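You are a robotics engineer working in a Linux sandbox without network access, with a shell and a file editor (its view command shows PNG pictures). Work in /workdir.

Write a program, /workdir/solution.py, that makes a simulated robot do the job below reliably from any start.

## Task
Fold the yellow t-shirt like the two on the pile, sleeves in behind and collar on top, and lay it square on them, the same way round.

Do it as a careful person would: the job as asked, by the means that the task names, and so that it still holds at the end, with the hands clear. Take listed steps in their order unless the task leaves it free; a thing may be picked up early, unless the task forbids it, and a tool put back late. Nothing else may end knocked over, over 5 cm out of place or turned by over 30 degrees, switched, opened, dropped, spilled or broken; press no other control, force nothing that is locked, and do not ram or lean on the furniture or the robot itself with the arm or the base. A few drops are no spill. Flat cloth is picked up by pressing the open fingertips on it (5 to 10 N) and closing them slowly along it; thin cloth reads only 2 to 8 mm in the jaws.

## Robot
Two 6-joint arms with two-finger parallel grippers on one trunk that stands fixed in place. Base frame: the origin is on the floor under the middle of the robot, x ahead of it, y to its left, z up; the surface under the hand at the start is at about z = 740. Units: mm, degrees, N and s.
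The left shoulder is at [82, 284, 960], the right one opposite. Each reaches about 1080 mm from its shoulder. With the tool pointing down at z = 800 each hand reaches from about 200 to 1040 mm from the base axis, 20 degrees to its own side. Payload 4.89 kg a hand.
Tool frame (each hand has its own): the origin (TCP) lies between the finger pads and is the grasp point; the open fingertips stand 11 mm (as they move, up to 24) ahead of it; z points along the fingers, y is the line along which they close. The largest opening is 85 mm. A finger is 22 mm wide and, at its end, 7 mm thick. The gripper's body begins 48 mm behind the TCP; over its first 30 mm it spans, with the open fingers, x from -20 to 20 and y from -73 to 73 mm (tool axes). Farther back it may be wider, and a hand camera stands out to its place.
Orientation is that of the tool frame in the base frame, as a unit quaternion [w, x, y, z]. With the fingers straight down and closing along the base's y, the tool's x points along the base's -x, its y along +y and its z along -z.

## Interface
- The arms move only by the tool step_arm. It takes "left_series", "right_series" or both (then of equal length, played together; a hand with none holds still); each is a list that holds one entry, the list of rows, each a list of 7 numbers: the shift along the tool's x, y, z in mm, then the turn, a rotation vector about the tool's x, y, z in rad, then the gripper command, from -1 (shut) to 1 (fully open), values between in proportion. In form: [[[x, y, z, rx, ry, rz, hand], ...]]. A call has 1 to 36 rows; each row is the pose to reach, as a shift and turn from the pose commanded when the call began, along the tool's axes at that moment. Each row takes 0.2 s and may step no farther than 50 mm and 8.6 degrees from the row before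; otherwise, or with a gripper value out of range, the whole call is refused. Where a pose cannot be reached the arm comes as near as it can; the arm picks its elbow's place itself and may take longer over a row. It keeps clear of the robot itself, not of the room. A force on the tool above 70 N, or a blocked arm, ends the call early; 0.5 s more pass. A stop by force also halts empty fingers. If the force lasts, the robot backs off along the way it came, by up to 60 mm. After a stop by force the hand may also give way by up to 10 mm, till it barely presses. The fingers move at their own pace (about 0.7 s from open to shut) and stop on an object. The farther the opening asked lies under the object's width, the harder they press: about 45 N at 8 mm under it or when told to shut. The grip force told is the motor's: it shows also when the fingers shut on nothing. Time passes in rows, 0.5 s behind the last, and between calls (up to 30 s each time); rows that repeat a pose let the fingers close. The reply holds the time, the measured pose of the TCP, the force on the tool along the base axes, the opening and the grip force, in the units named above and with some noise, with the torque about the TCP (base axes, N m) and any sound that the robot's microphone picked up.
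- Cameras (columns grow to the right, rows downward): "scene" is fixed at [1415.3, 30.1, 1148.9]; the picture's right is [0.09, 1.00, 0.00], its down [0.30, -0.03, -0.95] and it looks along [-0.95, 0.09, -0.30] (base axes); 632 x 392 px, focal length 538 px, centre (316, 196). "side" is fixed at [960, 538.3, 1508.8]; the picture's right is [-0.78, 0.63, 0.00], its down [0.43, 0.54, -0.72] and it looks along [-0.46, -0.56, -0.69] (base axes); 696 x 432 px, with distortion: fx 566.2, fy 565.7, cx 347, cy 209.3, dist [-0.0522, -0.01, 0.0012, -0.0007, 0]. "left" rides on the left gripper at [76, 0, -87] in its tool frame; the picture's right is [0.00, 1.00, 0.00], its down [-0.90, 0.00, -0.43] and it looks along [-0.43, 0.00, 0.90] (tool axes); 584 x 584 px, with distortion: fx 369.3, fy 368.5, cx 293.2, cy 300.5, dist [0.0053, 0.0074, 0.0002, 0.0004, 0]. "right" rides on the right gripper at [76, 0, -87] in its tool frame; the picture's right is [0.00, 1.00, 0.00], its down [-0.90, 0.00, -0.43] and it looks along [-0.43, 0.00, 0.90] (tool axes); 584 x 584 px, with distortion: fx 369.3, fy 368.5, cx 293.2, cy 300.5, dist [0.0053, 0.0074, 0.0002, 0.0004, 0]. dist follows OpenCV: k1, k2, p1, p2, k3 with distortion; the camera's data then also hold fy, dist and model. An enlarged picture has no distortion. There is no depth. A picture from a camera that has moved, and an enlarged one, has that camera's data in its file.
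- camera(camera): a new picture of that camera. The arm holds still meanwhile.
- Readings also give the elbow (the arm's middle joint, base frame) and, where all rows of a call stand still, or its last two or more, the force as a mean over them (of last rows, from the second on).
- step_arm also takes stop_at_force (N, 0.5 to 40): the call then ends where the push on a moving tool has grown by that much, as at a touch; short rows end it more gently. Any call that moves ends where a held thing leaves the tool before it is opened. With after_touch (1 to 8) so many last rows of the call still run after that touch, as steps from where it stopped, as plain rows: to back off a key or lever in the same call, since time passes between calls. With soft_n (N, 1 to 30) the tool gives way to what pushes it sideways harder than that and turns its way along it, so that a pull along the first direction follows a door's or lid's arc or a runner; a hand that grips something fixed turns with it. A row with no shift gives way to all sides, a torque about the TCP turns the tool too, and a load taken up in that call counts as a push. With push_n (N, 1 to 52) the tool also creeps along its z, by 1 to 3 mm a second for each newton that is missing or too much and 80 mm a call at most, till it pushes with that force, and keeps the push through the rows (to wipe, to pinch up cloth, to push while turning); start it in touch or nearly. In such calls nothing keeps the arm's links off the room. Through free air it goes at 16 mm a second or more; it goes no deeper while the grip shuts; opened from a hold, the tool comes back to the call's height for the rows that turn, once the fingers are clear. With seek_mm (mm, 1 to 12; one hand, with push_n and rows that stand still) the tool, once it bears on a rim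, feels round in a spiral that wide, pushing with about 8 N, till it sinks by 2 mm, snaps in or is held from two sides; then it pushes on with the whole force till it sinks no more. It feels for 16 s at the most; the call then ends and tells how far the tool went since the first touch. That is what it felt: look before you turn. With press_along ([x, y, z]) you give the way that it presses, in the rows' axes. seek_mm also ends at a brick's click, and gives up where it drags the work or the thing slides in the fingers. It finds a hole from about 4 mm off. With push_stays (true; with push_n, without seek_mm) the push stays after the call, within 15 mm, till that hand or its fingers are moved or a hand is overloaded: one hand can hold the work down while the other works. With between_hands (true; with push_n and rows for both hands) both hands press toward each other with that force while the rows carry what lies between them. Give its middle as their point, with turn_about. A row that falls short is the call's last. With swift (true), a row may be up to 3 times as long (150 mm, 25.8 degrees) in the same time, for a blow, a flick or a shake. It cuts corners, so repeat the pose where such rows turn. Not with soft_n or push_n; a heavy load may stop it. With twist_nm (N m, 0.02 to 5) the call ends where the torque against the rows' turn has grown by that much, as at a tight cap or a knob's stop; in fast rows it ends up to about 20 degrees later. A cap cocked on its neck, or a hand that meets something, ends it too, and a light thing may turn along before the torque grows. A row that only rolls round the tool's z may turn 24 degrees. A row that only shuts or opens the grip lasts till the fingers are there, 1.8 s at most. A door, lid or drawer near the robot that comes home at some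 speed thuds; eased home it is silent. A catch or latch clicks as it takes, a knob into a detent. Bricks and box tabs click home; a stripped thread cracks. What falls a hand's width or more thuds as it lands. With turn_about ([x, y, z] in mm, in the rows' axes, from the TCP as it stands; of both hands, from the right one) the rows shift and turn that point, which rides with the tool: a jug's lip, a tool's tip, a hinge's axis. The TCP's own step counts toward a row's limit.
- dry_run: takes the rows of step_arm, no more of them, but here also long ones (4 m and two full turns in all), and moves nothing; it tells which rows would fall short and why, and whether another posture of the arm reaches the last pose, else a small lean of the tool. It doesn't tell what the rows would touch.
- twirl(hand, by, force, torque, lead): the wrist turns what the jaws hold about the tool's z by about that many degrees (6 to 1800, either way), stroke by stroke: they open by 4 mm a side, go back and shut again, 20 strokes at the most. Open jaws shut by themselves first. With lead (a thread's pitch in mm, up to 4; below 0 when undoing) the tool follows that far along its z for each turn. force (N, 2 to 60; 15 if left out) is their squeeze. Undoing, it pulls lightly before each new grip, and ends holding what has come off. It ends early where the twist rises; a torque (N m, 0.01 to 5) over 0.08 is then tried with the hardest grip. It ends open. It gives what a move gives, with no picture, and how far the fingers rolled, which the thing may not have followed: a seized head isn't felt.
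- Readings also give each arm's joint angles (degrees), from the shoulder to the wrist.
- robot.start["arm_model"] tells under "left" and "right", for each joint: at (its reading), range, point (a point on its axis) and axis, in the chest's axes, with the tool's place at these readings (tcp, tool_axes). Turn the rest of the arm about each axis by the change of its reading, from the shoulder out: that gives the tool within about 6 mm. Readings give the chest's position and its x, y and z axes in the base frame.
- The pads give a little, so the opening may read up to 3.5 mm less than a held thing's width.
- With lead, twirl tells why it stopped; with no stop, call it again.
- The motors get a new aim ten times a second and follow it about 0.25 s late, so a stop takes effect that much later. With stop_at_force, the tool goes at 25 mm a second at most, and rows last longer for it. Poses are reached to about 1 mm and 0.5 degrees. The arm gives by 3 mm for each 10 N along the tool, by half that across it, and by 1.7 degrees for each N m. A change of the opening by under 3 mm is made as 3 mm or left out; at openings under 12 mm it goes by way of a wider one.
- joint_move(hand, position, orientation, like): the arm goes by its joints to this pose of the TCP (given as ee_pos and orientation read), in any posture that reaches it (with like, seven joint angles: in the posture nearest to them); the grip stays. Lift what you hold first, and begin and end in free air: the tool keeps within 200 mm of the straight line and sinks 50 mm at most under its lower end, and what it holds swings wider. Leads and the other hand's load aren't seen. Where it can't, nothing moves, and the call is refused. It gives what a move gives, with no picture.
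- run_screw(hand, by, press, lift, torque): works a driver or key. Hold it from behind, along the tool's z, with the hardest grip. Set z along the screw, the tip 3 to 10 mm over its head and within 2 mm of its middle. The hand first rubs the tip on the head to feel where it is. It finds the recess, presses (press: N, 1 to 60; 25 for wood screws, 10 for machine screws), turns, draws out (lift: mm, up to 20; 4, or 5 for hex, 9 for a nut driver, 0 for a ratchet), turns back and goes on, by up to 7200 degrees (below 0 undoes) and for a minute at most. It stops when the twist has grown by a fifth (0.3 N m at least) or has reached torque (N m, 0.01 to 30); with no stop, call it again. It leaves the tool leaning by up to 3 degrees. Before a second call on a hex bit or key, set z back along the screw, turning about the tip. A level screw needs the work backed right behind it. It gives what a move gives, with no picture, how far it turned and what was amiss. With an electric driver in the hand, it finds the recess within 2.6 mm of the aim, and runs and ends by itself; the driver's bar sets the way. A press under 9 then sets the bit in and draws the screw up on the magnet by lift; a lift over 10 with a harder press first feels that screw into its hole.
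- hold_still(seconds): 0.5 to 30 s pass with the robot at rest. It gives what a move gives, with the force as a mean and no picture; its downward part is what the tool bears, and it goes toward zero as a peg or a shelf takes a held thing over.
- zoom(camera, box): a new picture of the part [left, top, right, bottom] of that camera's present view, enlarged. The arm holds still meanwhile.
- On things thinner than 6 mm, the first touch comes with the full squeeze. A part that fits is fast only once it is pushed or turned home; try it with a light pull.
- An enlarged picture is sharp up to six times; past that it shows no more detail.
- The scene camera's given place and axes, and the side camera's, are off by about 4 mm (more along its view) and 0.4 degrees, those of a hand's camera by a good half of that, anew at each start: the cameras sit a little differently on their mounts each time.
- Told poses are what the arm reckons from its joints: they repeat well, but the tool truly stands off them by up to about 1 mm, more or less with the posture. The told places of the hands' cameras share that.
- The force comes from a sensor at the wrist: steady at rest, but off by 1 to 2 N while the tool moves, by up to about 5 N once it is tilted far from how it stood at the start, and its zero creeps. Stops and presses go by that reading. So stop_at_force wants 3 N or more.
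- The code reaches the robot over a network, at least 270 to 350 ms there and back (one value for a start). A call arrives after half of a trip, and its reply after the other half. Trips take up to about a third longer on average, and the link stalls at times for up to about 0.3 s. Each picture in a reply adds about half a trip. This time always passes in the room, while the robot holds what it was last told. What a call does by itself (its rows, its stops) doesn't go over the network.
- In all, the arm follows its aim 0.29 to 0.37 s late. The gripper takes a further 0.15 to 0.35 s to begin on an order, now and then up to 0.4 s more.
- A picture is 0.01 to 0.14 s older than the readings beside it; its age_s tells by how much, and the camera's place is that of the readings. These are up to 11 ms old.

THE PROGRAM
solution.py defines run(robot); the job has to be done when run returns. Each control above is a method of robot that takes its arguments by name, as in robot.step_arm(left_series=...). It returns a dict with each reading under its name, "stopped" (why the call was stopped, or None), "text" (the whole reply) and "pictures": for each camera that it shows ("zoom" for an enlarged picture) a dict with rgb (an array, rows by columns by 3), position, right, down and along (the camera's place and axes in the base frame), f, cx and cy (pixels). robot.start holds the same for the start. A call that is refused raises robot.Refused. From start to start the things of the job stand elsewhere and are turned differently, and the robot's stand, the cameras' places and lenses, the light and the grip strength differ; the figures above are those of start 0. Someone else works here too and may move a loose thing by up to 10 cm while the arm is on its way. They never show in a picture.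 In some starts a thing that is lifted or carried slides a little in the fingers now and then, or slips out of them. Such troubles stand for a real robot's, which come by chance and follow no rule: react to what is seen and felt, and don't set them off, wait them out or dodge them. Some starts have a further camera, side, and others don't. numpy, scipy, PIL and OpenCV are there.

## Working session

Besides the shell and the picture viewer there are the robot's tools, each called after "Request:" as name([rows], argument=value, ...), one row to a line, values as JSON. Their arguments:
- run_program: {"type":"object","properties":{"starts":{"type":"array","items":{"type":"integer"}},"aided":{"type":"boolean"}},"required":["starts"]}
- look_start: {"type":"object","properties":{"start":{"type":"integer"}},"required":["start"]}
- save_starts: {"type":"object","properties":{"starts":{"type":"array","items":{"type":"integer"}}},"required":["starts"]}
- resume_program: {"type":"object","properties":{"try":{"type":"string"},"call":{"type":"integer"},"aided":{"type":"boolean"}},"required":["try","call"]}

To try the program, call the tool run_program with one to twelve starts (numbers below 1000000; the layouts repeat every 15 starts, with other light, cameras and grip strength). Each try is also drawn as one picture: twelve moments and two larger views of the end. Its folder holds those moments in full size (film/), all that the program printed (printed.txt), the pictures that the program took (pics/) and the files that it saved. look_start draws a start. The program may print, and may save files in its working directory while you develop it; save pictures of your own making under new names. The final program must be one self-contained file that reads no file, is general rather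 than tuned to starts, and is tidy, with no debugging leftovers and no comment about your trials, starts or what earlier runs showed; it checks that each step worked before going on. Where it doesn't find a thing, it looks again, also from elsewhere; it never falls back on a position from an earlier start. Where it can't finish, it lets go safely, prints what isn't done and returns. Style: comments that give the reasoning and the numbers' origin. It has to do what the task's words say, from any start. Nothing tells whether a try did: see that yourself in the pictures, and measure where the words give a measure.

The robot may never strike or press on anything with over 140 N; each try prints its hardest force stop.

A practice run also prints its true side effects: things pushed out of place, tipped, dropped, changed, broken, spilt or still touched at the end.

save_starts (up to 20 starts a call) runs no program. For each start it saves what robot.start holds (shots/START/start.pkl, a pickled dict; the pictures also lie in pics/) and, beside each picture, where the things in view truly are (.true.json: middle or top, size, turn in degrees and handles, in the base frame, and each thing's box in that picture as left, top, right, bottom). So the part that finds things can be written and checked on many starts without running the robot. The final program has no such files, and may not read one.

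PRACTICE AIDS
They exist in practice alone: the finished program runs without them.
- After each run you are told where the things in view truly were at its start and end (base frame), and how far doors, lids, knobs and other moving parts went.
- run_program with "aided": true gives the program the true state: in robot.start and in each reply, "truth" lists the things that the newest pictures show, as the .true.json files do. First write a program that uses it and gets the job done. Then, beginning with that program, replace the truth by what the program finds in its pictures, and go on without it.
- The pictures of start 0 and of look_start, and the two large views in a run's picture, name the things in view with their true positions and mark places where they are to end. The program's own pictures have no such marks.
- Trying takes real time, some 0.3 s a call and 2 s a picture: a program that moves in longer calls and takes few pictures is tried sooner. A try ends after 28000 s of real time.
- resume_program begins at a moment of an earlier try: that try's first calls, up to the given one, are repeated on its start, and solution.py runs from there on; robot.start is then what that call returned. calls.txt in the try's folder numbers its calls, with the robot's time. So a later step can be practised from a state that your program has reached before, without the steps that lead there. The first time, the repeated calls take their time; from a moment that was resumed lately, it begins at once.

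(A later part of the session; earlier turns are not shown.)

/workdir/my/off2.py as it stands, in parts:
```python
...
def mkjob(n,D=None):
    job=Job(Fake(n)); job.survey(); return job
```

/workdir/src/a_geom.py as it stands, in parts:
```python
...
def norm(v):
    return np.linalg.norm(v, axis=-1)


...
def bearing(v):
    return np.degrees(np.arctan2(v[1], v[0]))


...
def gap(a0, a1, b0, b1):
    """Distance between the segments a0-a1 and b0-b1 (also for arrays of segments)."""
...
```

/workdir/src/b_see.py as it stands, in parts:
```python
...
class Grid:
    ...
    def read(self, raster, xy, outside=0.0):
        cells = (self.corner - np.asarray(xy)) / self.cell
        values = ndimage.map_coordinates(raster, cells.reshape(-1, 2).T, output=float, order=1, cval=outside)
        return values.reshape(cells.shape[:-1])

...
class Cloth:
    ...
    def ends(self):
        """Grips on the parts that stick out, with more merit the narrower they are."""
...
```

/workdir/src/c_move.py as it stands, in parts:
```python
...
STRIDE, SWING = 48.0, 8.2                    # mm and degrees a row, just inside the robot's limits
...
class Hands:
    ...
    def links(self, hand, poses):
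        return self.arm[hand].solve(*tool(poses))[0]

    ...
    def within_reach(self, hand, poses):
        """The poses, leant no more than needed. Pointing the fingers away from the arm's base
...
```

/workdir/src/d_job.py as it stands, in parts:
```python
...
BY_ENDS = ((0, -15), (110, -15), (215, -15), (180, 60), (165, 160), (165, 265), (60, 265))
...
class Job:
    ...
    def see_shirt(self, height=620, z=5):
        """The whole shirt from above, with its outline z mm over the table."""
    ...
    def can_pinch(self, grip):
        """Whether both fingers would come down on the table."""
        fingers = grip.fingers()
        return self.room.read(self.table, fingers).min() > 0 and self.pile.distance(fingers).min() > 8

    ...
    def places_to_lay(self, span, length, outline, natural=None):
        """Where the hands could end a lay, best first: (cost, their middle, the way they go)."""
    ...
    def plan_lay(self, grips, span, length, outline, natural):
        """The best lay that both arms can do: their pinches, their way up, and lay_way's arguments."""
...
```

```bash
cd /workdir && head -c 29000 src/d_job.py
```

```text
# ---------------------------------------------------------------- the job

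PRESS = 1.3          # mm that the fingertips are sent under the table top: 5 to 10 N on the cloth
HANG = 410.0         # the shirt's length: what hangs under the hands when they hold its hem
# Half of the outline (u, v) that a lay leaves, from the hands: held by the hem, and by the sleeves.
BY_HEM = ((0, -15), (80, -15), (160, -15), (160, 60), (160, 140), (160, 220), (195, 245), (210, 310),
          (175, 355), (120, 380), (55, 405))
BY_ENDS = ((0, -15), (110, -15), (215, -15), (180, 60), (165, 160), (165, 265), (60, 265))
RIM = 9.0            # mm by which a folded shirt's rounded rim makes it look small from above


def over(value):
    return np.maximum(value, 0)


class Job:
    def __init__(self, robot):
        self.hands = Hands(robot)
        self.level = TABLE
        self.last_grips = []

    # ------------------------------------------------------------ finding things

    def survey(self):
        """Map the table, find the shirt and the pile on it, and feel how high table and pile are."""
        hands, pictures = self.hands, []
        self.room = Grid(vec(650, -100), vec(600, 1100), 5.0)
        home = {hand: hands.at[hand][1] for hand in HANDS}
        # Looking down and ahead is enough as a rule; then to either side.
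        for yaw, lean in ((0, -20), (0, 15), (40, 10), (-40, 10)):
            hands.move({hand: [pose((470, home[hand]), TABLE + 510, yaw, WIDE, lean * way(yaw))] for hand in HANDS})
            hands.settle()
            pictures += [hands.picture(hand) for hand in HANDS]
            if len(pictures) > 2 and self.map_table(pictures):
                break
        else:
            raise GiveUp("the yellow shirt and the pile were not both found")
        self.coarse = Grid(vec(600, -100), vec(460, 900), 20.0)
        self.low = {hand: self.lean_needed(hand, TABLE + 10) for hand in HANDS}
        self.high = {hand: self.lean_needed(hand, TABLE + HANG + 15) for hand in HANDS}
        self.main = min(HANDS, key=lambda hand: norm(self.pile_at - hands.arm[hand].base[:2]))
        self.feel_heights()

    def map_table(self, pictures):
        views = [self.room.view(picture, TABLE) for picture in pictures]
        count = np.sum([seen for _, seen in views], 0)
        green = np.sum([np.minimum(greenness(rgb), 25) * seen for rgb, seen in views], 0) / np.maximum(count, 1)
        green = largest(morph(morph(green > 11, cv2.MORPH_CLOSE, 2), cv2.MORPH_OPEN, 4))
        if not green.any():
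            return False
        hull = cv2.convexHull(cv2.findNonZero(green.astype(np.uint8)))
        hull = cv2.fillConvexPoly(np.zeros(green.shape, np.uint8), hull, 1) > 0
        views = [self.room.view(picture, TABLE + 10) for picture in pictures]
        yellow, red = (largest(hull & morph(np.any([test(rgb) & seen for rgb, seen in views], 0), cv2.MORPH_OPEN, 2))
                       for test in (is_yellow, is_red))
        if min(yellow.sum(), red.sum()) * self.room.cell ** 2 < 120 ** 2:
            return False
        self.shirt_at, self.pile_at = self.room.xy[yellow].mean(0), self.room.xy[red].mean(0)
        self.table = self.room.depth(ndimage.binary_fill_holes(morph(green | yellow | red, cv2.MORPH_CLOSE, 4)))
        return True

    def lean_needed(self, hand, z):
        """A map of the lean that the hand needs to be at height z; 500 where none will do."""
        xy, base = self.coarse.xy.reshape(-1, 2), self.hands.arm[hand].base
        needed = np.full(len(xy), 500.0)
        for lean in sorted(range(-42, 67, 6), key=abs):
            rest = np.flatnonzero(needed == 500)
            out, poses = xy[rest] - base[:2], np.zeros((len(rest), 7))
            poses[:, XY], poses[:, Z], poses[:, YAW] = xy[rest], z, bearing(out.T) - 90 * np.sign(base[1])
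            poses[:, LEAN] = lean * out / norm(out)[:, None]
            needed[rest[self.hands.can(hand, poses)]] = abs(lean)
        return needed.reshape(self.coarse.shape)

    def feel_heights(self):
        hands = self.hands
        for _ in range(3):
            self.see_pile(TABLE + 40)                      # two folded shirts
            top = hands.feel(self.main, self.pile.frame.origin, self.pile.top)
            if top is not None and top > TABLE + 20:
                break
        else:
            raise GiveUp("the top of the pile was not felt")
        self.see_pile(top)
        hands.ground = lambda xy: np.where(self.pile.distance(xy) < 20, self.pile.top, self.level)
        # A bare spot, near where the work will be.
        xy = self.room.xy
        bare = xy[(self.table > 80) & (self.pile.distance(xy) > 90) & (norm(xy - self.shirt_at) > 280)]
        level = hands.feel(self.main, bare[np.argmin(norm(bare - vec(480, self.pile_at[1])))], TABLE)
        if level is None:
            raise GiveUp("the table was not felt")
        self.level = level

    def see_pile(self, top, hands=None):
        for height in (380, 520, 620):
            picture = self.hands.look(lift(self.pile_at, top), height, hands=hands or self.by_reach(self.pile_at))
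            pile = Pile(Grid(self.pile_at, 300, 1.0), picture, top)
            if pile.found:
                self.pile_at = pile.frame.origin
                if pile.whole:
                    self.pile = pile
                    return
        raise GiveUp("the pile was not found")

    def by_reach(self, xy):
        return sorted(HANDS, key=lambda hand: self.coarse.read(self.low[hand], xy, 500) - 15 * (hand == self.main))

    def see_shirt(self, height=620, z=5):
        """The whole shirt from above, with its outline z mm over the table."""
        for _ in range(3):
            picture = self.hands.look(lift(self.shirt_at, self.level), height, hands=self.by_reach(self.shirt_at))
            cloth = Cloth(Grid(self.shirt_at, 400, 2.0), [picture], self.level + z)
            cloth.picture = picture
            if cloth.found:
                off, self.shirt_at = norm(cloth.centre - self.shirt_at), cloth.centre
                if cloth.whole and off < 130:
                    return cloth
            height = 680
        raise GiveUp("the yellow shirt is not in sight")

    def can_pinch(self, grip):
        """Whether both fingers would come down on the table."""
        fingers = grip.fingers()
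        return self.room.read(self.table, fingers).min() > 0 and self.pile.distance(fingers).min() > 8

    # ------------------------------------------------------------ opening it out

    def open_out(self):
        """Lift and lay the shirt until it lies flat on its front; gives its outline and hem."""
        for _ in range(10):
            try:
                cloth = self.see_shirt()
                # A t-shirt is about 1.7 times as wide open as folded.
                hem = find_hem(cloth, 1.35 * self.pile.width, 1.95 * self.pile.width)
                if hem and self.is_flat(cloth, hem) and not self.is_face_up(cloth, hem):
                    return cloth, hem
                if not (hem and self.lay_by_hem(cloth, hem)):
                    self.lay_by_ends(cloth)
            except Mishap:
                self.put_down()
        raise GiveUp("the shirt could not be laid out flat")

    def is_flat(self, cloth, hem):
        """Full length, straight sides up to the armpits, and a sleeve out on either side."""
        length, half = cloth.reach(hem.frame.origin, hem.frame.axis), hem.width / 2
        body = cloth.sides(hem.frame, length * np.linspace(0.1, 0.5, 5))
        sleeves = cloth.sides(hem.frame, length * np.linspace(0.62, 0.85, 6))
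        shoulders = cloth.sides(hem.frame, [length * 0.87])
        return (1.22 < length / hem.width < 1.42 and abs(body - half).max() < 14
                and sleeves.max(1).min() > half + 15 and shoulders.min() > 0.75 * half)

    def is_face_up(self, cloth, hem):
        """The print is on the chest; on a shirt that is too short, that may be turned over."""
        length = cloth.reach(hem.frame.origin, hem.frame.axis)
        return length > 1.1 * hem.width and cloth.shows_print(hem.frame.at(0, 0.88 * hem.width))

    def lay_by_hem(self, cloth, hem):
        along = hem.line[1]
        grips = [edge_grip(hem.corner[side] + side * 17 * along, left_of(along), 26, 14) for side in (1, -1)]
        # Laid on away from its collar it keeps the same side down; laid towards it, it turns over.
        heading = bearing(hem.frame.axis) + (0 if self.is_face_up(cloth, hem) else 180)
        return self.lay_out(grips, hem.width - 30, HANG, BY_HEM, heading)

    def lay_by_ends(self, cloth):
        # Views from both sides cut away what a tall heap hides of the table between its limbs.
        target, pictures = lift(cloth.centre, self.level), [cloth.picture]
        for side in (1, -1):
            aside = vec(-60, 170 * side)
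            pictures.append(self.hands.look(target, 430, aside, self.by_reach(cloth.centre + aside)))
        cloth = Cloth(Grid(cloth.centre, 400, 2.0), pictures, self.level + 6)
        if not cloth.found:
            return
        ends = [grip for grip in cloth.ends() if self.can_pinch(grip)]
        pairs = [pair for pair in itertools.combinations(ends, 2) if norm(pair[0].xy - pair[1].xy) > 150]

        def merit(pair):
            again = all(any(norm(grip.xy - xy) < 60 for xy in self.last_grips) for grip in pair)
            return sum(grip.merit for grip in pair) + min(norm(pair[0].xy - pair[1].xy), 320) / 500 - again

        for pair in sorted(pairs, key=merit, reverse=True)[:3]:
            if self.lay_out(pair, 420, 330, BY_ENDS):
                return
        self.drag(ends)

    def places_to_lay(self, span, length, outline, natural=None):
        """Where the hands could end a lay, best first: (cost, their middle, the way they go)."""
        ends, found = self.coarse.xy.reshape(-1, 2), []
        for heading in [*range(130, 231, 10), *range(-50, 51, 10)]:
            frame = Frame((0, 0), -way(heading))

            def on_table(u, v):
                return self.room.read(self.table, ends + frame.at(u, v), -99)

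            def lean(maps, hand, u, v):
                return self.coarse.read(maps[hand], ends + frame.at(u, v), 500)

            # Costs count as degrees of lean. Hands side by side have the most room.
            cost = 0.15 * abs(wrap(2 * heading)) / 2 + 0.01 * norm(ends - self.pile_at)
            if natural is None:
                cost += 40 * (abs(heading) < 90)           # the sleeves are best left near the robot
            else:
                cost += 0.5 * over(abs(wrap(heading - natural)) - 50)
            for (u, v), side in itertools.product(outline, (1, -1)):
                inside, clear = on_table(side * u, v), self.pile.distance(ends + frame.at(side * u, v))
                cost += 0.12 * over(30 - inside) + over(5 - inside) + 0.1 * over(60 - clear) + 2 * over(25 - clear)
            # Where the shirt's far end first comes down.
            for u in (-150, -50, 50, 150):
                cost += 0.03 * over(-on_table(u, length + 60))
                cost += 0.1 * over(-self.pile.distance(ends + frame.at(u, length + 50)))
            for hand, side in zip(HANDS, np.sign(frame.across[1]) * vec(1, -1)):
                cost += 0.5 * lean(self.low, hand, side * span / 2, 0)
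                cost += 0.2 * lean(self.high, hand, side * span / 2, length + 60)
                # What is to be pinched next has to be within easy reach.
                if natural is None:
                    cost += 0.7 * lean(self.low, hand, side * 150, outline[-1][1])
                else:
                    cost += 0.7 * (lean(self.low, self.main, side * 200, 300) + lean(self.low, self.main, side * 160, 25))
            if natural is not None:
                # The hem's fold ends past the collar, with the hand leant over.
                poses = np.tile(pose((0, 0), self.level + 40, 0, 0, -42 * frame.axis), (2, len(ends), 1))
                poses[..., XY], poses[..., YAW] = ends + frame.at(0, 400), vec(heading + 90, heading - 90)[:, None]
                cost += 12 * ~np.any([self.hands.can(self.main, flipped) for flipped in poses], 0)
            found += [(cost[k], ends[k], heading) for k in np.argsort(cost)[:4]]
        return sorted(found, key=lambda place: place[0])

    def lay_way(self, end, heading, span, length, yaws):
        """Both hands' waypoints, from where the shirt hangs just clear of the table to its release.
        They go down at 30 degrees until its end trails, then at 45, at which it lies down without
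        being dragged or left slack."""
        ahead, ways = way(heading), {}
        across = left_of(ahead) * np.sign(ahead[0])
        for hand, side in zip(HANDS, (1, -1)):
            xy, yaw = end + side * across * span / 2, bearing(across) + yaws[hand]
            ways[hand] = [pose(xy - back * ahead, self.level + height, yaw, opening, -lean * ahead)
                          for back, height, lean, opening in (
                              (length + 60, length + 15, 15, 0), (length - 55, length - 50, 20, 0),
                              (40, 50, 28, 0), (0, 15, 28, 0), (0, 15, 28, 28), (-26, 30, 22, 28), (-26, 130, 0, 28))]
        return ways

    def plan_lay(self, grips, span, length, outline, natural):
        """The best lay that both arms can do: their pinches, their way up, and lay_way's arguments."""
        hands, apart = self.hands, norm(grips[0].xy - grips[1].xy)
        pinches = {(hand, grip, flip): hands.pinch_way(hand, grip, self.level - PRESS, flip)
                   for hand in HANDS for grip in grips for flip in (0, 180)}
        for cost, end, heading in self.places_to_lay(span, length, outline, natural)[:30]:
            across = left_of(way(heading)) * np.sign(way(heading)[0])
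            spin = 0 if natural is None else wrap(heading - natural)
            first_across = way(bearing(across) - spin)
            pair = dict(zip(HANDS, sorted(grips, key=lambda grip: -grip.xy @ first_across)))
            for flips in itertools.product((0, 180), repeat=2):
                pinch = {hand: pinches[hand, pair[hand], flip] for hand, flip in zip(HANDS, flips)}
                if not all(pinch.values()):
                    continue
                # Each hand turns as the cloth in it will, to close square to the line between the hands.
                turned = {hand: pinch[hand][-1][YAW] + spin - bearing(across) for hand in HANDS}
                yaws = {hand: 180 * np.round(turned[hand] / 180) for hand in HANDS}
                narrow = self.lay_way(end, heading, min(apart, span), length, yaws)
                # Up first, so that the cloth leaves the table before it is carried anywhere near the pile.
                up = {}
                for hand in HANDS:
                    first, last = pinch[hand][-1], narrow[hand][0]
                    up[hand] = [altered(first, z=first[Z] + 30),
                                altered(0.7 * first + 0.3 * last, z=self.level + 0.85 * length), last]
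                wide = self.lay_way(end, heading, span + 15, length, yaws)
                if cost < 400 and hands.rows({hand: pinch[hand] + up[hand] + wide[hand] for hand in HANDS}):
                    return pinch, up, end, heading, yaws
        return None

    def lay_out(self, grips, span, length, outline, natural=None):
        """Lift the shirt by two grips, pull it taut between them and lay it down. False if the
        hands can't. `natural` is the heading that leaves the wanted side down with no turn."""
        plan = all(map(self.can_pinch, grips)) and self.plan_lay(grips, span, length, outline, natural)
        if not plan:
            return False
        hands, (pinch, up, end, heading, yaws) = self.hands, plan
        self.last_grips = [grip.xy for grip in grips]
        hands.pinch(pinch)
        self.shirt_at = end - way(heading) * outline[-1][1] / 2
        hands.move(up)
        for far in (span + 15, span + 60, span + 130):
            ways = {hand: way_[:1] for hand, way_ in self.lay_way(end, heading, far, length, yaws).items()}
            if not hands.rows(ways) or hands.move(ways, stride=12, stop_at_force=3):
                break
        # A little slack takes the strain out; more only if the arms can't lay it so wide.
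        taut = norm(hands.at["left"][XY] - hands.at["right"][XY]) - 6
        lays = [self.lay_way(end, heading, width, length, yaws) for width in (taut, (taut + span) / 2, span + 15)]
        hands.move(next((lay for lay in lays if hands.rows(lay, 42)), lays[-1]), stride=42)
        self.last_grips = [hands.at[hand][XY] for hand in HANDS]
        return True

    def drag(self, ends):
        """With one hand, draw the shirt out by an end to where both can work on it."""
        for grip in sorted(ends, key=lambda grip: -grip.merit):
            for hand, flip in itertools.product(self.by_reach(grip.xy), (0, 180)):
                pinch = self.hands.pinch_way(hand, grip, self.level - PRESS, flip)
                if pinch and self.hands.strain(hand, pinch) < np.inf:
                    self.hands.pinch({hand: pinch})
                    self.put_down()
                    return
        raise GiveUp("no part of the shirt is within reach")

    def put_down(self):
        """Open the hands and lift them. What hangs from one is first drawn out along the table."""
        hands = self.hands
        for _ in range(3):
            try:
                high = [hand for hand in HANDS if hands.holds(hand) and hands.at[hand][Z] > self.level + 60]
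                for hand in HANDS:
                    if hand not in high[-1:] and hands.at[hand][OPENING] == 0:
                        hands.let_go(hand)
                if high:
                    self.draw_out(high[-1])
                return
            except Mishap:
                continue
        raise GiveUp("the shirt could not be laid down")

    def draw_out(self, hand):
        hands, now = self.hands, self.hands.at[hand]
        _, end, heading = self.places_to_lay(420, 330, BY_ENDS)[0]
        self.shirt_at = middle = end - 130 * way(heading)
        side = left_of(way(heading)) * np.sign(way(heading)[0]) * np.sign(hands.arm[hand].base[1])
        for (back, height), flip in itertools.product(((240, 480), (120, 420), (0, 380), (-100, 300)), (0, 180)):
            yaw = hands.yaw_for(hand, middle, bearing(side) + flip)
            way_ = [altered(now, z=max(now[Z], self.level + 250)), pose(middle - back * side, self.level + height, yaw, 0),
                    pose(middle + 170 * side, self.level + 45, yaw, 0), pose(middle + 200 * side, self.level + 15, yaw, 0)]
            if hands.strain(hand, way_) < np.inf:
                hands.move({hand: way_})
                break
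        hands.let_go(hand)

    # ------------------------------------------------------------ folding

    def fold(self, edge, inward, goal, onwards, bite, onto):
        """Turn an edge over so that it comes to lie at `goal`, pointing `onwards`, and let it go
        `onto` mm over the table."""
        hands, grip, plans = self.hands, edge_grip(edge, inward, bite), []
        travel, spin = (goal - bite * onwards) - (edge + bite * inward), wrap(bearing(onwards) - bearing(inward))
        for hand, flip in itertools.product(HANDS, (0, 180)):
            pinch = self.can_pinch(grip) and hands.pinch_way(hand, grip, self.level - PRESS, flip)
            if not pinch:
                continue
            first = pinch[-1]
            # Up and down at about 50 degrees, so that the flap neither pulls nor pushes the rest.
            # The fingers trail more and more, to leave the edge pointing onwards.
            arc = [altered(first, xy=first[XY] + share * travel, z=self.level + share * onto + rise * norm(travel),
                           yaw=first[YAW] + share * spin, lean=first[LEAN] - lean * onwards)
                   for share, rise, lean in ((0.08, 0.2, 0), (0.28, 0.43, 6), (0.5, 0.58, 19),
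                                             (0.72, 0.47, 29), (0.9, 0.22, 38), (1, 0, 42))]
            arc += release(arc[-1], onwards, bite)
            plans.append((hands.strain(hand, pinch + arc) + 8 * (hand != self.main), hand, pinch, arc))
        strain, hand, pinch, arc = min(plans, key=lambda plan: plan[0], default=[np.inf] * 4)
        if strain == np.inf:
            raise Mishap("an edge is out of reach")
        try:
            hands.pinch({hand: pinch})
            hands.move({hand: arc}, stride=32)
        except Mishap:
            hands.let_go(hand)             # the next look tells what is left to do

    def fold_sides(self, cloth, hem):
        """Fold both sides onto the back, to the pile's width: each by its sleeve, then by its hem."""
        frame, half = hem.frame, (self.pile.width + RIM) / 2
        length = cloth.reach(frame.origin, frame.axis)
        for side, part in itertools.product((1, -1), (self.sleeve, self.corner)):
            for tries in range(4):
                fold = part(cloth, frame, side, half, hem.width, length)
                if side * frame.own(fold[0])[0] < half + 25:
                    break
                if tries == 3:
                    raise Mishap("a side does not stay folded")
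                self.fold(*fold[:3], -side * frame.across, fold[3] + 3 * tries, fold[4])
                # The other half's outline, which this fold leaves alone, tells if the shirt has shifted.
                u, v = frame.own(cloth.edge[::4])
                cloth = self.see_shirt(560, 8)
                frame, misfit = cloth.follow(frame, u[side * u < 30], v[side * u < 30])
                if misfit > 8:
                    raise Mishap("the shirt is out of shape")
        return cloth, frame.axis

    @staticmethod
    def sleeve(cloth, frame, side, half, width, length, share=0.73, slant=0, extra=4):
        v = share * length
        out = cloth.reach(frame.at(0, v), side * frame.across)
        goal = frame.at(side * (2 * (half - extra) - out + 9), v + slant)
        return frame.at(side * out, v), -side * frame.across, goal, 22, 21

    @staticmethod
    def corner(cloth, frame, side, half, width, length, up=30, extra=10):
        u, v = frame.own(cloth.edge)
        k = np.argmax(side * u - 0.8 * v)
        low, edge, high = cloth.edge[(k - side * np.array([5, up // 2, up // 2 + 14])) % len(u)]
        goal = frame.at(side * (2 * (half - extra) - width / 2 + 9), up)
        return edge, side * left_of(unit(low - high)), goal, 18, 17

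    def fold_hem(self, cloth, axis):
        """Fold the hem up towards the collar, to the pile's length."""
        for tries in range(4):
            frame, _, length = cloth.oblong(axis)
            flap = length - self.pile.length
            if flap < 60:
                return cloth, frame.axis
            if tries < 3:
                self.fold(frame.at(0, -length / 2), frame.axis, frame.at(0, 2 * flap - length / 2 - 20), frame.axis,
                          24 + 4 * tries, 38)
                self.shirt_at = frame.at(0, flap / 2)
                cloth = self.see_shirt(480, 15)
        raise Mishap("the hem does not stay folded")

    # ------------------------------------------------------------ onto the pile

    def carry(self, cloth, axis):
        """Lift the folded shirt by its fold and lay it on the pile, which turns its front up."""
        hands, pile, plans = self.hands, self.pile, []
        frame, _, length = cloth.oblong(axis)
        grip, hang = edge_grip(frame.at(0, -length / 2), frame.axis, BITE, 18), length - BITE + 15
        ahead, end = -pile.frame.axis, pile.frame.at(0, -length / 2 + GIVE)
        for hand, flip, more in itertools.product(HANDS, (0, 180), (0, 360, -360)):
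            pinch = self.can_pinch(grip) and hands.pinch_way(hand, grip, self.level, flip)
            if not pinch:
                continue
            first, yaw = pinch[-1], pinch[-1][YAW] + wrap(bearing(ahead) - bearing(frame.axis)) + more
            # Peel it up over its collar end, so that it is not dragged.
            peeled = altered(first, xy=first[XY] + 0.7 * hang * frame.axis, z=self.level + hang + 15, lean=(0, 0))
            up = [altered(first, xy=first[XY] + 10 * frame.axis, z=first[Z] + 40), peeled,
                  altered(peeled, z=pile.top + hang + 35)]
            lay = [pose(end - back * ahead, pile.top + height, yaw, 0, -lean * ahead)
                   for back, height, lean in ((hang + 40, hang + 25, 15), (hang - 55, hang - 40, 30), (35, 50, 48), (0, 20, 50))]
            lay += release(lay[-1], ahead, BITE, 30)
            plans.append((hands.strain(hand, pinch + up + lay), hand, pinch, up, lay))
        strain, hand, pinch, up, lay = min(plans, key=lambda plan: plan[0], default=[np.inf] * 5)
        if strain == np.inf:
            raise Mishap("no hand can carry the shirt to the pile")
        hands.pinch({hand: pinch})
        hands.move({hand: up + lay[:1]})
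        hands.move({hand: lay[1:]}, stride=32)
        self.shirt_at = pile.frame.origin


BITE, GIVE = 36, 20


def release(last, onwards, bite, opening=22):
    """Waypoints that open the fingers and draw them off an edge, the way that it points."""
    free = altered(last, opening=opening)
    return [free, altered(free, xy=free[XY] + (bite + 14) * onwards, z=free[Z] + 5),
            altered(free, xy=free[XY] + (bite + 30) * onwards, z=free[Z] + 90, lean=0.6 * free[LEAN])]
```

```bash
cd /workdir && tail -c +29001 src/d_job.py
```

```text
(no output)
```

```bash
cd /workdir && cat my/fake.py my/off.py my/off2.py my/e11.py my/mk.sh my/dev.py my/res.py my/ids.py; ls my my/src_v1
```

```text
"""kinematic stand-in for smoke tests; the shirt is a scripted polygon"""
import pickle,sys,os,numpy as np,cv2,json,glob
from scipy.spatial.transform import Rotation as Ro
EDGE={0:(80,255),1:(-370,265),2:(-70,215),3:(-170,300),4:(-220,260),5:(30,200),7:(330,210),8:(-170,290),9:(-230,295),10:(20,200),11:(30,205),12:(-120,245),13:(330,200),14:(40,205)}
HP={0:(801,66,839,-186,-93),1:(752,-403,778,-673,-74),2:(703,-82,740,-361,-90),3:(844,-177,880,-485,-69),4:(794,-222,828,-521,-88),5:(708,26,791,-253,-112),7:(733,359,750,60,-90),8:(842,-171,807,-482,-105),9:(836,-206,840,-520,-90),10:(743,20,766,-286,-95),11:(736,29,746,-256,-82),12:(759,-105,808,-429,-114),13:(696,330,749,60,-64),14:(774,52,777,-283,-72)}
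HEAP=[(135,40),(135,-20),(85,-55),(40,-115),(-35,-135),(-38,-85),(30,-72),(-40,-70),(-135,-70),(-140,-20),(-110,15),(-50,15),(-90,45),(-55,62),(-15,50),(-70,125),(-45,145),(30,105)]
LAY1=[(0,210),(35,215),(45,165),(290,155),(290,-155),(45,-165),(35,-215),(0,-210)]
FLAT=[(0,155),(240,158),(310,210),(370,170),(418,55),(398,0),(418,-55),(370,-170),(310,-210),(240,-158),(0,-155)]
TOP=[(418,55),(398,0),(418,-55)]; RF=[(370,-170),(310,-210),(240,-158),(0,-155)]; LF=[(0,92),(200,97),(395,88)]
STEPS=[[(0,60),(15,152),(150,100),(395,88)]+TOP+RF,LF+TOP+RF,LF+TOP+[(395,-88),(150,-100),(15,-152),(0,-60)],LF+TOP+[(395,-88),(200,-97),(0,-92)],[(190,95),(395,88)]+TOP+[(395,-88),(190,-95)]]
class Fake:
    class Refused(Exception): pass
    def __init__(s,n):
        s.start=pickle.load(open(f'/workdir/shots/{n}/start.pkl','rb')); s.L=n%15; s.t=0; s.stage=0
        s.p={h:np.array(s.start[h+'_ee_pos']) for h in('left','right')}; s.R={h:Ro.from_quat(np.roll(s.start[h+'_orientation'],-1)).as_matrix() for h in s.p}; s.w={h:85. for h in s.p}
        s.poly=np.array(HEAP)+HP[s.L][:2]; s.frame=None
    def rd(s,st=None):
        r={'t':s.t,'stopped':st,'text':''}
        for h in s.p: r.update({h+'_ee_pos':s.p[h].tolist(),h+'_orientation':np.roll(Ro.from_matrix(s.R[h]).as_quat(),1).tolist(),h+'_grip_width':max(4,round(s.w[h],1)),h+'_contact_force':[0,0,0]})
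        return r
    def hold_still(s,seconds): s.t+=seconds+.4; return s.rd()
    def step_arm(s,left_series=None,right_series=None,stop_at_force=None,**k):
        S={h:np.array(x[0]) for h,x in(('left',left_series),('right',right_series)) if x}; p0=dict(s.p); R0=dict(s.R); s.t+=.85
        for a in S.values():
            assert 1<=len(a)<=36; b=np.vstack([np.zeros(7),a]); assert np.linalg.norm(np.diff(b[:,:3],axis=0),axis=1).max()<=50
            assert np.degrees((Ro.from_rotvec(b[:-1,3:6]).inv()*Ro.from_rotvec(b[1:,3:6])).magnitude()).max()<=8.6
        for i in range(len(a)):
            s.t+=.2; w0=s.w[list(S)[0]]; was=all(w<1 for w in s.w.values()); prev=(s.p['left']+s.p['right'])/2
            for h,a in S.items(): s.p[h]=p0[h]+R0[h]@a[i,:3]; s.R[h]=R0[h]@Ro.from_rotvec(a[i,3:6]).as_matrix(); s.w[h]=(a[i,6]+1)*42.5
            mid=(s.p['left']+s.p['right'])/2
            if was and mid[2]>1000: s.hi=mid
            if was and s.w['left']>1:
                s.stage+=1; d=(s.p['left']-s.p['right'])[:2]; d/=np.linalg.norm(d); v=np.array([-d[1],d[0]]); v*=np.sign(v@(s.hi-mid)[:2])
                s.poly=np.array([mid[:2]+v*(x-15)+d*y for x,y in(LAY1 if s.stage==1 else FLAT)]); s.frame=(mid[:2]-15*v,v,np.array([-v[1],v[0]]))
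            elif len(S)==1 and w0<1 and s.w[h]>1 and s.stage>=2:
                s.stage+=1; o,v,d=s.frame
                if s.stage<8: s.poly=np.array([o+v*x+d*y for x,y in STEPS[s.stage-3]])
                else: v=-(s.R[h][:2,2]/np.linalg.norm(s.R[h][:2,2]))*-1; d=np.array([-v[1],v[0]]); s.poly=np.array([s.p[h][:2]+v*(x-195)+d*y for x,y in STEPS[4]]); s.z=795
            if stop_at_force:
                if len(S)==2 and np.linalg.norm(s.p['left']-s.p['right'])>(410 if s.stage==0 else 288): return s.rd('force')
                if len(S)==1:
                    h=list(S)[0]; z=782 if np.linalg.norm(s.p[h][:2]-HP[s.L][2:4])<90 else 740
                    if s.p[h][2]-11<z: s.p[h][2]=z+11; return s.rd('force')
        return s.rd()
    def camera(s,camera):
        if camera=='scene': return {'pictures':{}}
        R=s.R[camera]; P=dict(position=s.p[camera]+R@[76,0,-87],right=R[:,1],down=R@[-.902,0,-.432],along=R@[-.432,0,.902],f=369.,cx=292.,cy=292.)
        im=np.zeros((584,584,3),np.uint8)+110
        def poly(q,z,c,line=False):
            q=np.array(q,float); q=np.vstack([np.linspace(a,b,30) for a,b in zip(q,np.roll(q,-1,0))]); X=np.c_[q,np.full(len(q),z)]-P['position']; d=np.maximum(X@P['along'],20)
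            u=(np.c_[292+369*X@P['right']/d,292+369*X@P['down']/d]*8).astype(np.int32)
            cv2.polylines(im,[u],False,c,2,8,3) if line else cv2.fillPoly(im,[u],c,8,3)
        ye,xe=EDGE[s.L]; poly([(xe,ye),(xe+270,ye),(xe+270,ye+130),(xe+820,ye+130),(xe+820,ye-1200),(xe,ye-1200)],740,(130,170,145))
        a=np.radians(HP[s.L][4]+90); v=np.array([np.cos(a),np.sin(a)]); u=np.array([-v[1],v[0]]); c=np.array(HP[s.L][2:4])
        poly([c+i*114*v+j*94*u for i,j in((1,1),(1,-1),(-1,-1),(-1,1))],776,(230,100,90)); poly([c+95*v+45*u,c+65*v,c+95*v-45*u],776,(170,70,60),True)
        poly(s.poly,getattr(s,'z',744),(250,230,100)); P['rgb']=im; s.t+=.5
        r={'pictures':{camera:P}}
        if s.stage>1:
            o,v,d=s.frame; r['truth']=[{'name':'yellow t-shirt','own_corners':[[*(o+v*x+d*y),745] for x,y in((0,155),(0,-155),(310,-210),(310,210))],'neck':[*(o+v*388),745]}]
        return r
if __name__=='__main__':
    os.makedirs('/tmp/fk',exist_ok=True); os.chdir('/tmp/fk'); src=open('/workdir/solution.py').read()
    import time
    for n in map(int,sys.argv[1].split(',')):
        os.system('rm -f /tmp/fk/*'); G={'__name__':'sol'}; exec(compile(src,'/workdir/solution.py','exec'),G); f=Fake(n); t0=time.time(); G['run'](f)
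        print('== start',n,'sim',round(f.t),'cpu',round(time.time()-t0,1))
        if os.path.exists('log.txt'): print(''.join(l[:200]+('\n' if len(l)>200 else '') for l in open('log.txt') if len(sys.argv)>2 or not l.startswith(('t=','pic'))),end='')
import pickle,glob,sys,json
exec(open('/workdir/src/a_geom.py').read()); exec(open('/workdir/src/b_see.py').read())
sys.path.insert(0,'/workdir/my'); from montage import mont
ST=pickle.load(open('/workdir/shots/0/start.pkl','rb'))
ARMS={h:Arm(ST['arm_model'][h],np.array(ST['chest position'])) for h in HANDS}
def qR(q): return Rotation.from_quat(np.roll(q,-1)).as_matrix()
def prep(p,r,h=None):
    if h is None: h=min(HANDS,key=lambda h:norm(np.array(r[h+'_ee_pos'])-p['position']))
    o=HANDS[h=='left']
    p['clear']=clear_of_robot(p,np.array(r[h+'_ee_pos']),qR(r[h+'_orientation']),r[h+'_grip_width'],ARMS[o].solve(np.array(r[o+'_ee_pos']),qR(r[o+'_orientation']))[0]); return p
def load(f):
    d=pickle.load(open(f,'rb')); p=d['pic']; p['rgb']=cv2.imdecode(p['rgb'],1)
    if p.get('clear') is None:
        if 'left_ee_pos' in d.get('read',{}): prep(p,d['read'])
        else:
            L=np.radians(CAMERA_LEAN); y=p['right']; z=np.cos(L)*p['along']-np.sin(L)*p['down']; z=unit(z); x=np.cross(y,z); R=np.stack([x,y,z],1)
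            p['clear']=clear_of_robot(p,p['position']-R@CAMERA,R,85,{})
    elif p['clear'].ndim==1: p['clear']=cv2.imdecode(p['clear'],0)
    return p,d.get('truth'),d
def px(g,xy): return tuple(int(round(v)) for v in ((g.corner-xy)/g.cell)[::-1])
def bgr(rgb): return np.ascontiguousarray(np.clip(rgb,0,255).astype(np.uint8)[:,:,::-1])
def text(im,s,y=14): cv2.putText(im,s,(3,y),0,.45,(0,0,0),3); cv2.putText(im,s,(3,y),0,.45,(255,255,255),1)
exec(open('/workdir/my/off.py').read()); exec(open('/workdir/src/c_move.py').read()); exec(open('/workdir/src/d_job.py').read())
from fake import Fake
def mkjob(n,D=None):
    job=Job(Fake(n)); job.survey(); return job
from functools import partial
_pl=Job.plan_lay
def plan_lay(s,g,span,length,outline,natural):
    r=_pl(s,g,span,length,outline,natural); log('lay',r and (r[2],r[3],r[4]),'best',[(round(c),e.tolist(),h) for c,e,h in s.places_to_lay(span,length,outline,natural)[:1]]); return r
Job.plan_lay=plan_lay
_mi=Mishap.__init__
def mi(s,*a): log('MISHAP',*a); _mi(s,*a)
Mishap.__init__=mi
_fl=Job.is_flat
def fl(s,c,h):
    r=_fl(s,c,h); log('flat?',r,h.fault,h.width,c.area/1000,c.reach(h.frame.origin,h.frame.axis)); return r
Job.is_flat=fl
def middle(cloth,frame,side,half,width,length,share=.48,extra=8):
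    v=share*length; out=cloth.reach(frame.at(0,v),side*frame.across)
    return frame.at(side*out,v),-side*frame.across,frame.at(side*(2*(half-extra)-out+9),v),18,17
def sleeve2(cloth,frame,side,half,width,length):
    u,v=frame.own(cloth.edge); sc=ndimage.gaussian_filter1d(np.where(v>.55*length,side*u+.15*v,0),6,mode='wrap'); k=np.argmax(sc)
    return cloth.edge[k],-side*frame.across,frame.at(side*(2*(half-4)-195+9),.75*length),22,21
S,Cn=Job.sleeve,Job.corner
V={1:[partial(S,share=.76),Cn],2:[partial(S,share=.69),Cn],3:[partial(S,share=.73,slant=-14),Cn],4:[middle,sleeve2,Cn],5:[partial(middle,share=.25),sleeve2,Cn],6:[partial(S,share=.73,slant=-6),partial(Cn,up=56)]}
VAR={0:(1,2,36),2:(3,4,26),3:(5,6,36),4:(2,1,26),5:(4,3,36),7:(6,5,26),8:(1,3,36),9:(3,2,46),10:(2,6,36),12:(4,1,46),13:(6,4,36),14:(3,3,26)}
def fold_sides(self,cloth,hem,var):
    frame, half = hem.frame, (self.pile.width + RIM) / 2
    length = cloth.reach(frame.origin, frame.axis)
    for side,vv in zip((1,-1),var):
        for n,part in enumerate(V[vv]):
            for tries in range(2):
                fold = part(cloth, frame, side, half, hem.width, length)
                if side * frame.own(fold[0])[0] < half + 25: break
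                self.fold(*fold[:3], -side * frame.across, fold[3] + 3 * tries, fold[4])
                u, v = frame.own(cloth.edge[::4]); TAG[0]=f'f{"LR"[side<0]}v{vv}n{n}'
                cloth = self.see_shirt(560, 8)
                f2, misfit = cloth.follow(frame, u[side * u < 30], v[side * u < 30]); log('shift',np.array(frame.own(f2.origin)),bearing(f2.axis)-bearing(frame.axis),misfit); frame=f2
    return cloth, frame.axis
def run(robot):
    global BITE
    spy=Spy(robot,300); job=Job(spy); sid=start_id(robot); var=VAR.get(sid%15,VAR[0]); log('start',sid,var); H=job.hands; BITE=var[2]
    try:
        job.survey(); P=job.pile; log('pile',P.frame.origin,bearing(P.frame.axis),P.width,P.length,P.top,'level',job.level,job.main,spy.pile and (spy.pile['centre'],spy.pile['yaw']))
        cv2.imwrite('table.png',np.clip(job.table+128,0,255).astype(np.uint8))
        TAG[0]='o'; cloth,hem=job.open_out(); log('frame',hem.frame.origin,bearing(hem.frame.axis),hem.width)
        cloth,axis=fold_sides(job,cloth,hem,var[:2]); f,w,l=cloth.oblong(axis); log('strip',f.origin,bearing(f.axis),w,l)
        if sid%15 in(0,4,9,13):
            for s in(1,-1):
                d=H.pinch_pose(job.main,f.at(s*40,l/2-115),job.level+9,bearing(f.axis)+90,45)
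                if d is not None: H.move({job.main:[altered(d,z=d[Z]+80),altered(d,z=d[Z]+30),altered(d,z=d[Z]+10),d,altered(d,z=d[Z]+.1),altered(d,z=d[Z]+.2),altered(d,z=d[Z]+30),altered(d,z=d[Z]+80)]})
            TAG[0]='fpress'; cloth=job.see_shirt(560,8)
        TAG[0]='half'; cloth,axis=job.fold_hem(cloth,axis); f,w,l=cloth.oblong(axis); log('pack',f.origin,bearing(f.axis),w,l)
        TAG[0]='side'; H.look(lift(job.shirt_at,job.level+15),150,aside=-260*f.across*np.sign(f.across[1])*(1 if job.main=='right' else -1),hands=(job.main,))
        job.carry(cloth,axis); TAG[0]='end'
        cloth=job.see_shirt(480,58); f,w,l=cloth.oblong(P.frame.axis); log('end',np.array(P.frame.own(f.origin)),bearing(f.axis)-bearing(P.frame.axis),w,l)
        TAG[0]='last'; H.look(lift(job.shirt_at,job.level+55),120,aside=vec(-60,-280),hands=('right',))
    except TimeUp: log('time up')
    except Exception: log(traceback.format_exc())
#!/bin/bash
cd /workdir; cat src/[a-z]_*.py > solution.py
if [ -n "$1" ]; then cat my/dev.py my/model.py my/res.py >> solution.py; sed 's/A(kv\[0\])/np.array(kv[0])/' my/ids.py >> solution.py; cat my/$1.py >> solution.py; fi

# ======================= dev harness
import time, pickle, traceback
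LOG=open('log.txt','a',buffering=1)
def log(*a): print(*[np.round(x,1).tolist() if isinstance(x,(np.ndarray,float)) else x for x in a],file=LOG)

class TimeUp(BaseException): pass
class Spy:
    def __init__(s,robot,limit):
        s.r=robot; s.start=robot.start; s.Refused=robot.Refused; s.n=0; s.t=robot.start.get('t',0); s.limit=limit; s.y=None; s.pile=None; s.calls=0; s.t0=time.time(); s.note(robot.start)
    def note(s,r):
        for t in r.get('truth',[]) or []:
            if 'yellow' in t['name']: s.y=t
            if 'red' in t['name']: s.pile=t
    def step_arm(s,**k):
        if s.t>s.limit: raise TimeUp()
        t0=time.time(); r=s.r.step_arm(**k); s.t=r['t']; s.calls+=1
        m=f"t={r['t']:.1f} #{s.calls} real={time.time()-t0:.0f}"
        for h in HANDS:
            if h+'_series' in k: m+=f" | {h[0]}{len(k[h+'_series'][0])} {np.round(r[h+'_ee_pos']).astype(int).tolist()} F={r[h+'_contact_force']} w={r[h+'_grip_width']}"
        log(m,(r['stopped'] or '')[:90]); return r
    def hold_still(s,**k):
        s.calls+=1; r=s.r.hold_still(**k); s.t=r['t']; return r
    def camera(s,**k):
        s.calls+=1; r=s.r.camera(**k); s.note(r); return r
    def __getattr__(s,n): return getattr(s.r,n)
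TAG=['s']
_pic=Hands.picture
def _picture(self,hand):
    p=_pic(self,hand); s=self.robot; s.n+=1
    name=f'p{s.n:02d}_{TAG[0]}'
    pickle.dump({'pic':{**p,'rgb':cv2.imencode('.png',p['rgb'])[1],'clear':cv2.imencode('.png',p['clear'])[1].ravel()},'truth':s.y,'pile':s.pile,'t':s.t},open(name+'.pkl','wb'))
    if s.y: log('pic',name,f'#{s.calls}',{k:s.y.get(k) for k in('own_corners','neck','top_z','lies_open')})
    else: log('pic',name,f'#{s.calls}')
    return p
Hands.picture=_picture

# ======================= resume helpers
def resumed(robot,level,pile_at,top,shirt_at,limit=2000):
    r=robot.hold_still(seconds=0.5); st=dict(r); st['arm_model']=MODEL; st.setdefault('chest position',[-0.2,0.1,960.1])
    spy=Spy(robot,limit); spy.start=st; spy.t=r['t']; job=Job(spy); job.level=level; job.shirt_at=np.array(shirt_at,float); job.pile_at=np.array(pile_at,float)
    job.coarse = Grid(vec(600, -100), vec(460, 900), 20.0)
    job.low = {hand: job.lean_needed(hand, TABLE + 10) for hand in HANDS}; job.main='right'
    return spy,job
SH=[0]; CAMS={}
def shot(spy,p,half,tag,cam='scene'):
    if cam not in CAMS: CAMS[cam]=spy.r.camera(camera=cam)['pictures'][cam]
    c=CAMS[cam]; x,y=project(c,np.array(p,float)); h=half*c['f']/((p-c['position'])@c['along']); H,W=c['rgb'].shape[:2]
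    box=[int(np.clip(x-h,0,W-40)),int(np.clip(y-.6*h,0,H-30)),int(np.clip(x+h,40,W)),int(np.clip(y+.6*h,30,H))]
    try: z=spy.r.zoom(camera=cam,box=box)['pictures']['zoom']['rgb']
    except Exception as e: log('zoom',e); return
    SH[0]+=1; cv2.imwrite(f'z{SH[0]:02d}_{tag}.jpg',z[:,:,::-1])
def peek(job,tag,height=470,hands=None):
    TAG[0]=tag; p=job.hands.look(lift(job.shirt_at,job.level),height,hands=hands or job.by_reach(job.shirt_at))
    return Cloth(Grid(job.shirt_at,400,2.),[p],job.level+8)
IDS={(194, -682, 1248): 3, (1381, -96, 1231): 23, (85, -535, 1249): 8, (1059, -552, 1165): 5, (1228, 354, 1199): 17, (162, -598, 1175): 35, (1334, 44, 1121): 26, (1336, 264, 1064): 27, (870, 245, 1254): 21, (1377, -179, 1247): 9, (1383, 50, 1131): 2, (281, 712, 1113): 11, (995, -627, 1101): 25, (1101, 765, 1135): 13, (1091, 105, 1088): 6, (1017, -532, 1098): 14, (1139, 412, 1224): 19, (261, -570, 1210): 29, (832, -596, 1243): 30, (986, 449, 1255): 24, (1236, -306, 1090): 41, (1194, 822, 1065): 7, (1415, 30, 1149): 0, (1195, 727, 1152): 22, (1393, 270, 1111): 20, (136, 516, 1138): 10, (1131, -783, 1095): 18, (1284, 366, 1115): 15, (228, -693, 1156): 32, (1388, -144, 1146): 12, (910, -969, 1224): 16, (1094, 472, 1102): 4, (1091, -514, 1109): 40, (1338, -501, 1052): 1, (1191, -169, 1106): 28}
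def start_id(robot):
    p=robot.start['pictures']['scene']['position']
    return min(IDS.items(),key=lambda kv:np.linalg.norm(A(kv[0])-p))[1]
my:
core1.py
dev.py
e1.py
e10.py
e11.py
e2.py
e3.py
e4.py
e7.py
e8.py
e9.py
fake.py
fitkin.py
fitkin2.py
fv.py
ids.py
kin.py
lg.py
lib0.py
m_left.png
m_ortho.png
m_right.png
m_scene.png
m_side.png
mk.sh
model.py
montage.py
off.py
off2.py
ortho0.py
osheet.py
res.py
sheet.py
src_v1
t1.py
t2.py
t3.py
t4.py
t5.py
t6.py
t7.py
t8.py
t9.py
v.png
v2.png
x8.py
zs.py

my/src_v1:
a_geom.py
b_see.py
c_move.py
d_job.py
```

```bash
cd /workdir && cat > my/d1.py <<'EOF'
exec(open('/workdir/my/off2.py').read())
import time
def worst(H,rows):
    L={h:H.links(h,rows[h]) for h in rows}; best=(1e9,)
    for a,(a0,a1,ra) in L['left'].items():
        for b,(b0,b1,rb) in L['right'].items():
            g=gap(a0,a1,b0,b1)-ra-rb; k=g.argmin()
            if g[k]<best[0]: best=(round(g[k]),a,b,int(k),len(g))
    return best
_ba=between_arms
def dbg(job,grips,span,length,outline,natural,N=8):
    global between_arms
    H=job.hands; orig=H.rows; out=[]
    def rows(ways,stride=STRIDE):
        global between_arms
        between_arms=lambda a,b: np.array([99.]); r=orig(ways,stride); between_arms=_ba
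        if r is None:
            out.append(('reach',[(h,[i for i,p in enumerate(w) if H.within_reach(h,[p]) is None],len(w)) for h,w in ways.items()])); return None
        w=worst(H,r); out.append(w); return r if w[0]>0 else None
    H.rows=rows; pl=job.places_to_lay(span,length,outline,natural); job.places_to_lay=lambda *a: pl[:N]
    r=job.plan_lay(grips,span,length,outline,natural); del job.places_to_lay; del H.rows
    print([(round(c),e.tolist(),h) for c,e,h in pl[:N]])
    for o in out[:12]: print('  ',o)
    return r
if __name__=='__main__':
  for n in map(int,sys.argv[1].split(',')):
    job=mkjob(n); cloth=job.see_shirt(); ends=[g for g in cloth.ends() if job.can_pinch(g)]
    pairs=[p for p in itertools.combinations(ends,2) if norm(p[0].xy-p[1].xy)>150]
    pair=max(pairs,key=lambda pair:sum(grip.merit for grip in pair) + min(norm(pair[0].xy - pair[1].xy), 320) / 500)
    print('==',n,[(g.xy.round().tolist(),round(bearing(g.across))) for g in pair])
    r=dbg(job,pair,420,330,BY_ENDS,None,3); print(r and r[2:])
EOF
time python3 my/d1.py 0,3,10 2>&1 | cut -c1-200
```

```text
== 0 [([752.0, 106.0], 58), ([913.0, 75.0], -89)]
[(8, [340.0, -220.0], 190), (8, [340.0, -240.0], 190), (8, [340.0, -320.0], 190)]
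   (-102, 'gripper', 'wrist', 48, 83)
   (-102, 'gripper', 'wrist', 37, 72)
   (-102, 'gripper', 'wrist', 48, 83)
   (-102, 'gripper', 'wrist', 44, 79)
   (-112, 'flange', 'wrist', 52, 83)
   (-112, 'flange', 'wrist', 41, 72)
   (-112, 'flange', 'wrist', 52, 83)
   (-112, 'flange', 'wrist', 48, 79)
   (-113, 'flange', 'wrist', 53, 83)
   (-113, 'flange', 'wrist', 42, 72)
   (-113, 'flange', 'wrist', 53, 83)
   (-113, 'flange', 'wrist', 49, 79)
None
== 3 [([827.0, -282.0], 107), ([956.0, -167.0], -86)]
[(13, [360.0, -420.0], 180), (14, [340.0, -420.0], 180), (14, [380.0, -420.0], 190)]
None
== 10 [([727.0, -85.0], 107), ([855.0, 30.0], -86)]
[(9, [280.0, -400.0], 190), (9, [280.0, -420.0], 190), (10, [260.0, -440.0], 180)]
   ('reach', [('left', [18, 23, 24, 25], 27), ('right', [], 27)])
   ('reach', [('left', [25], 27), ('right', [], 27)])
   ('reach', [('left', [18, 23, 24, 25], 27), ('right', [], 27)])
   ('reach', [('left', [25], 27), ('right', [], 27)])
   ('reach', [('left', [], 27), ('right', [23, 24, 25], 27)])
   ('reach', [('left', [], 27), ('right', [23, 24, 25], 27)])
None
real	0m4.837s
user	0m4.746s
sys	0m0.163s
```

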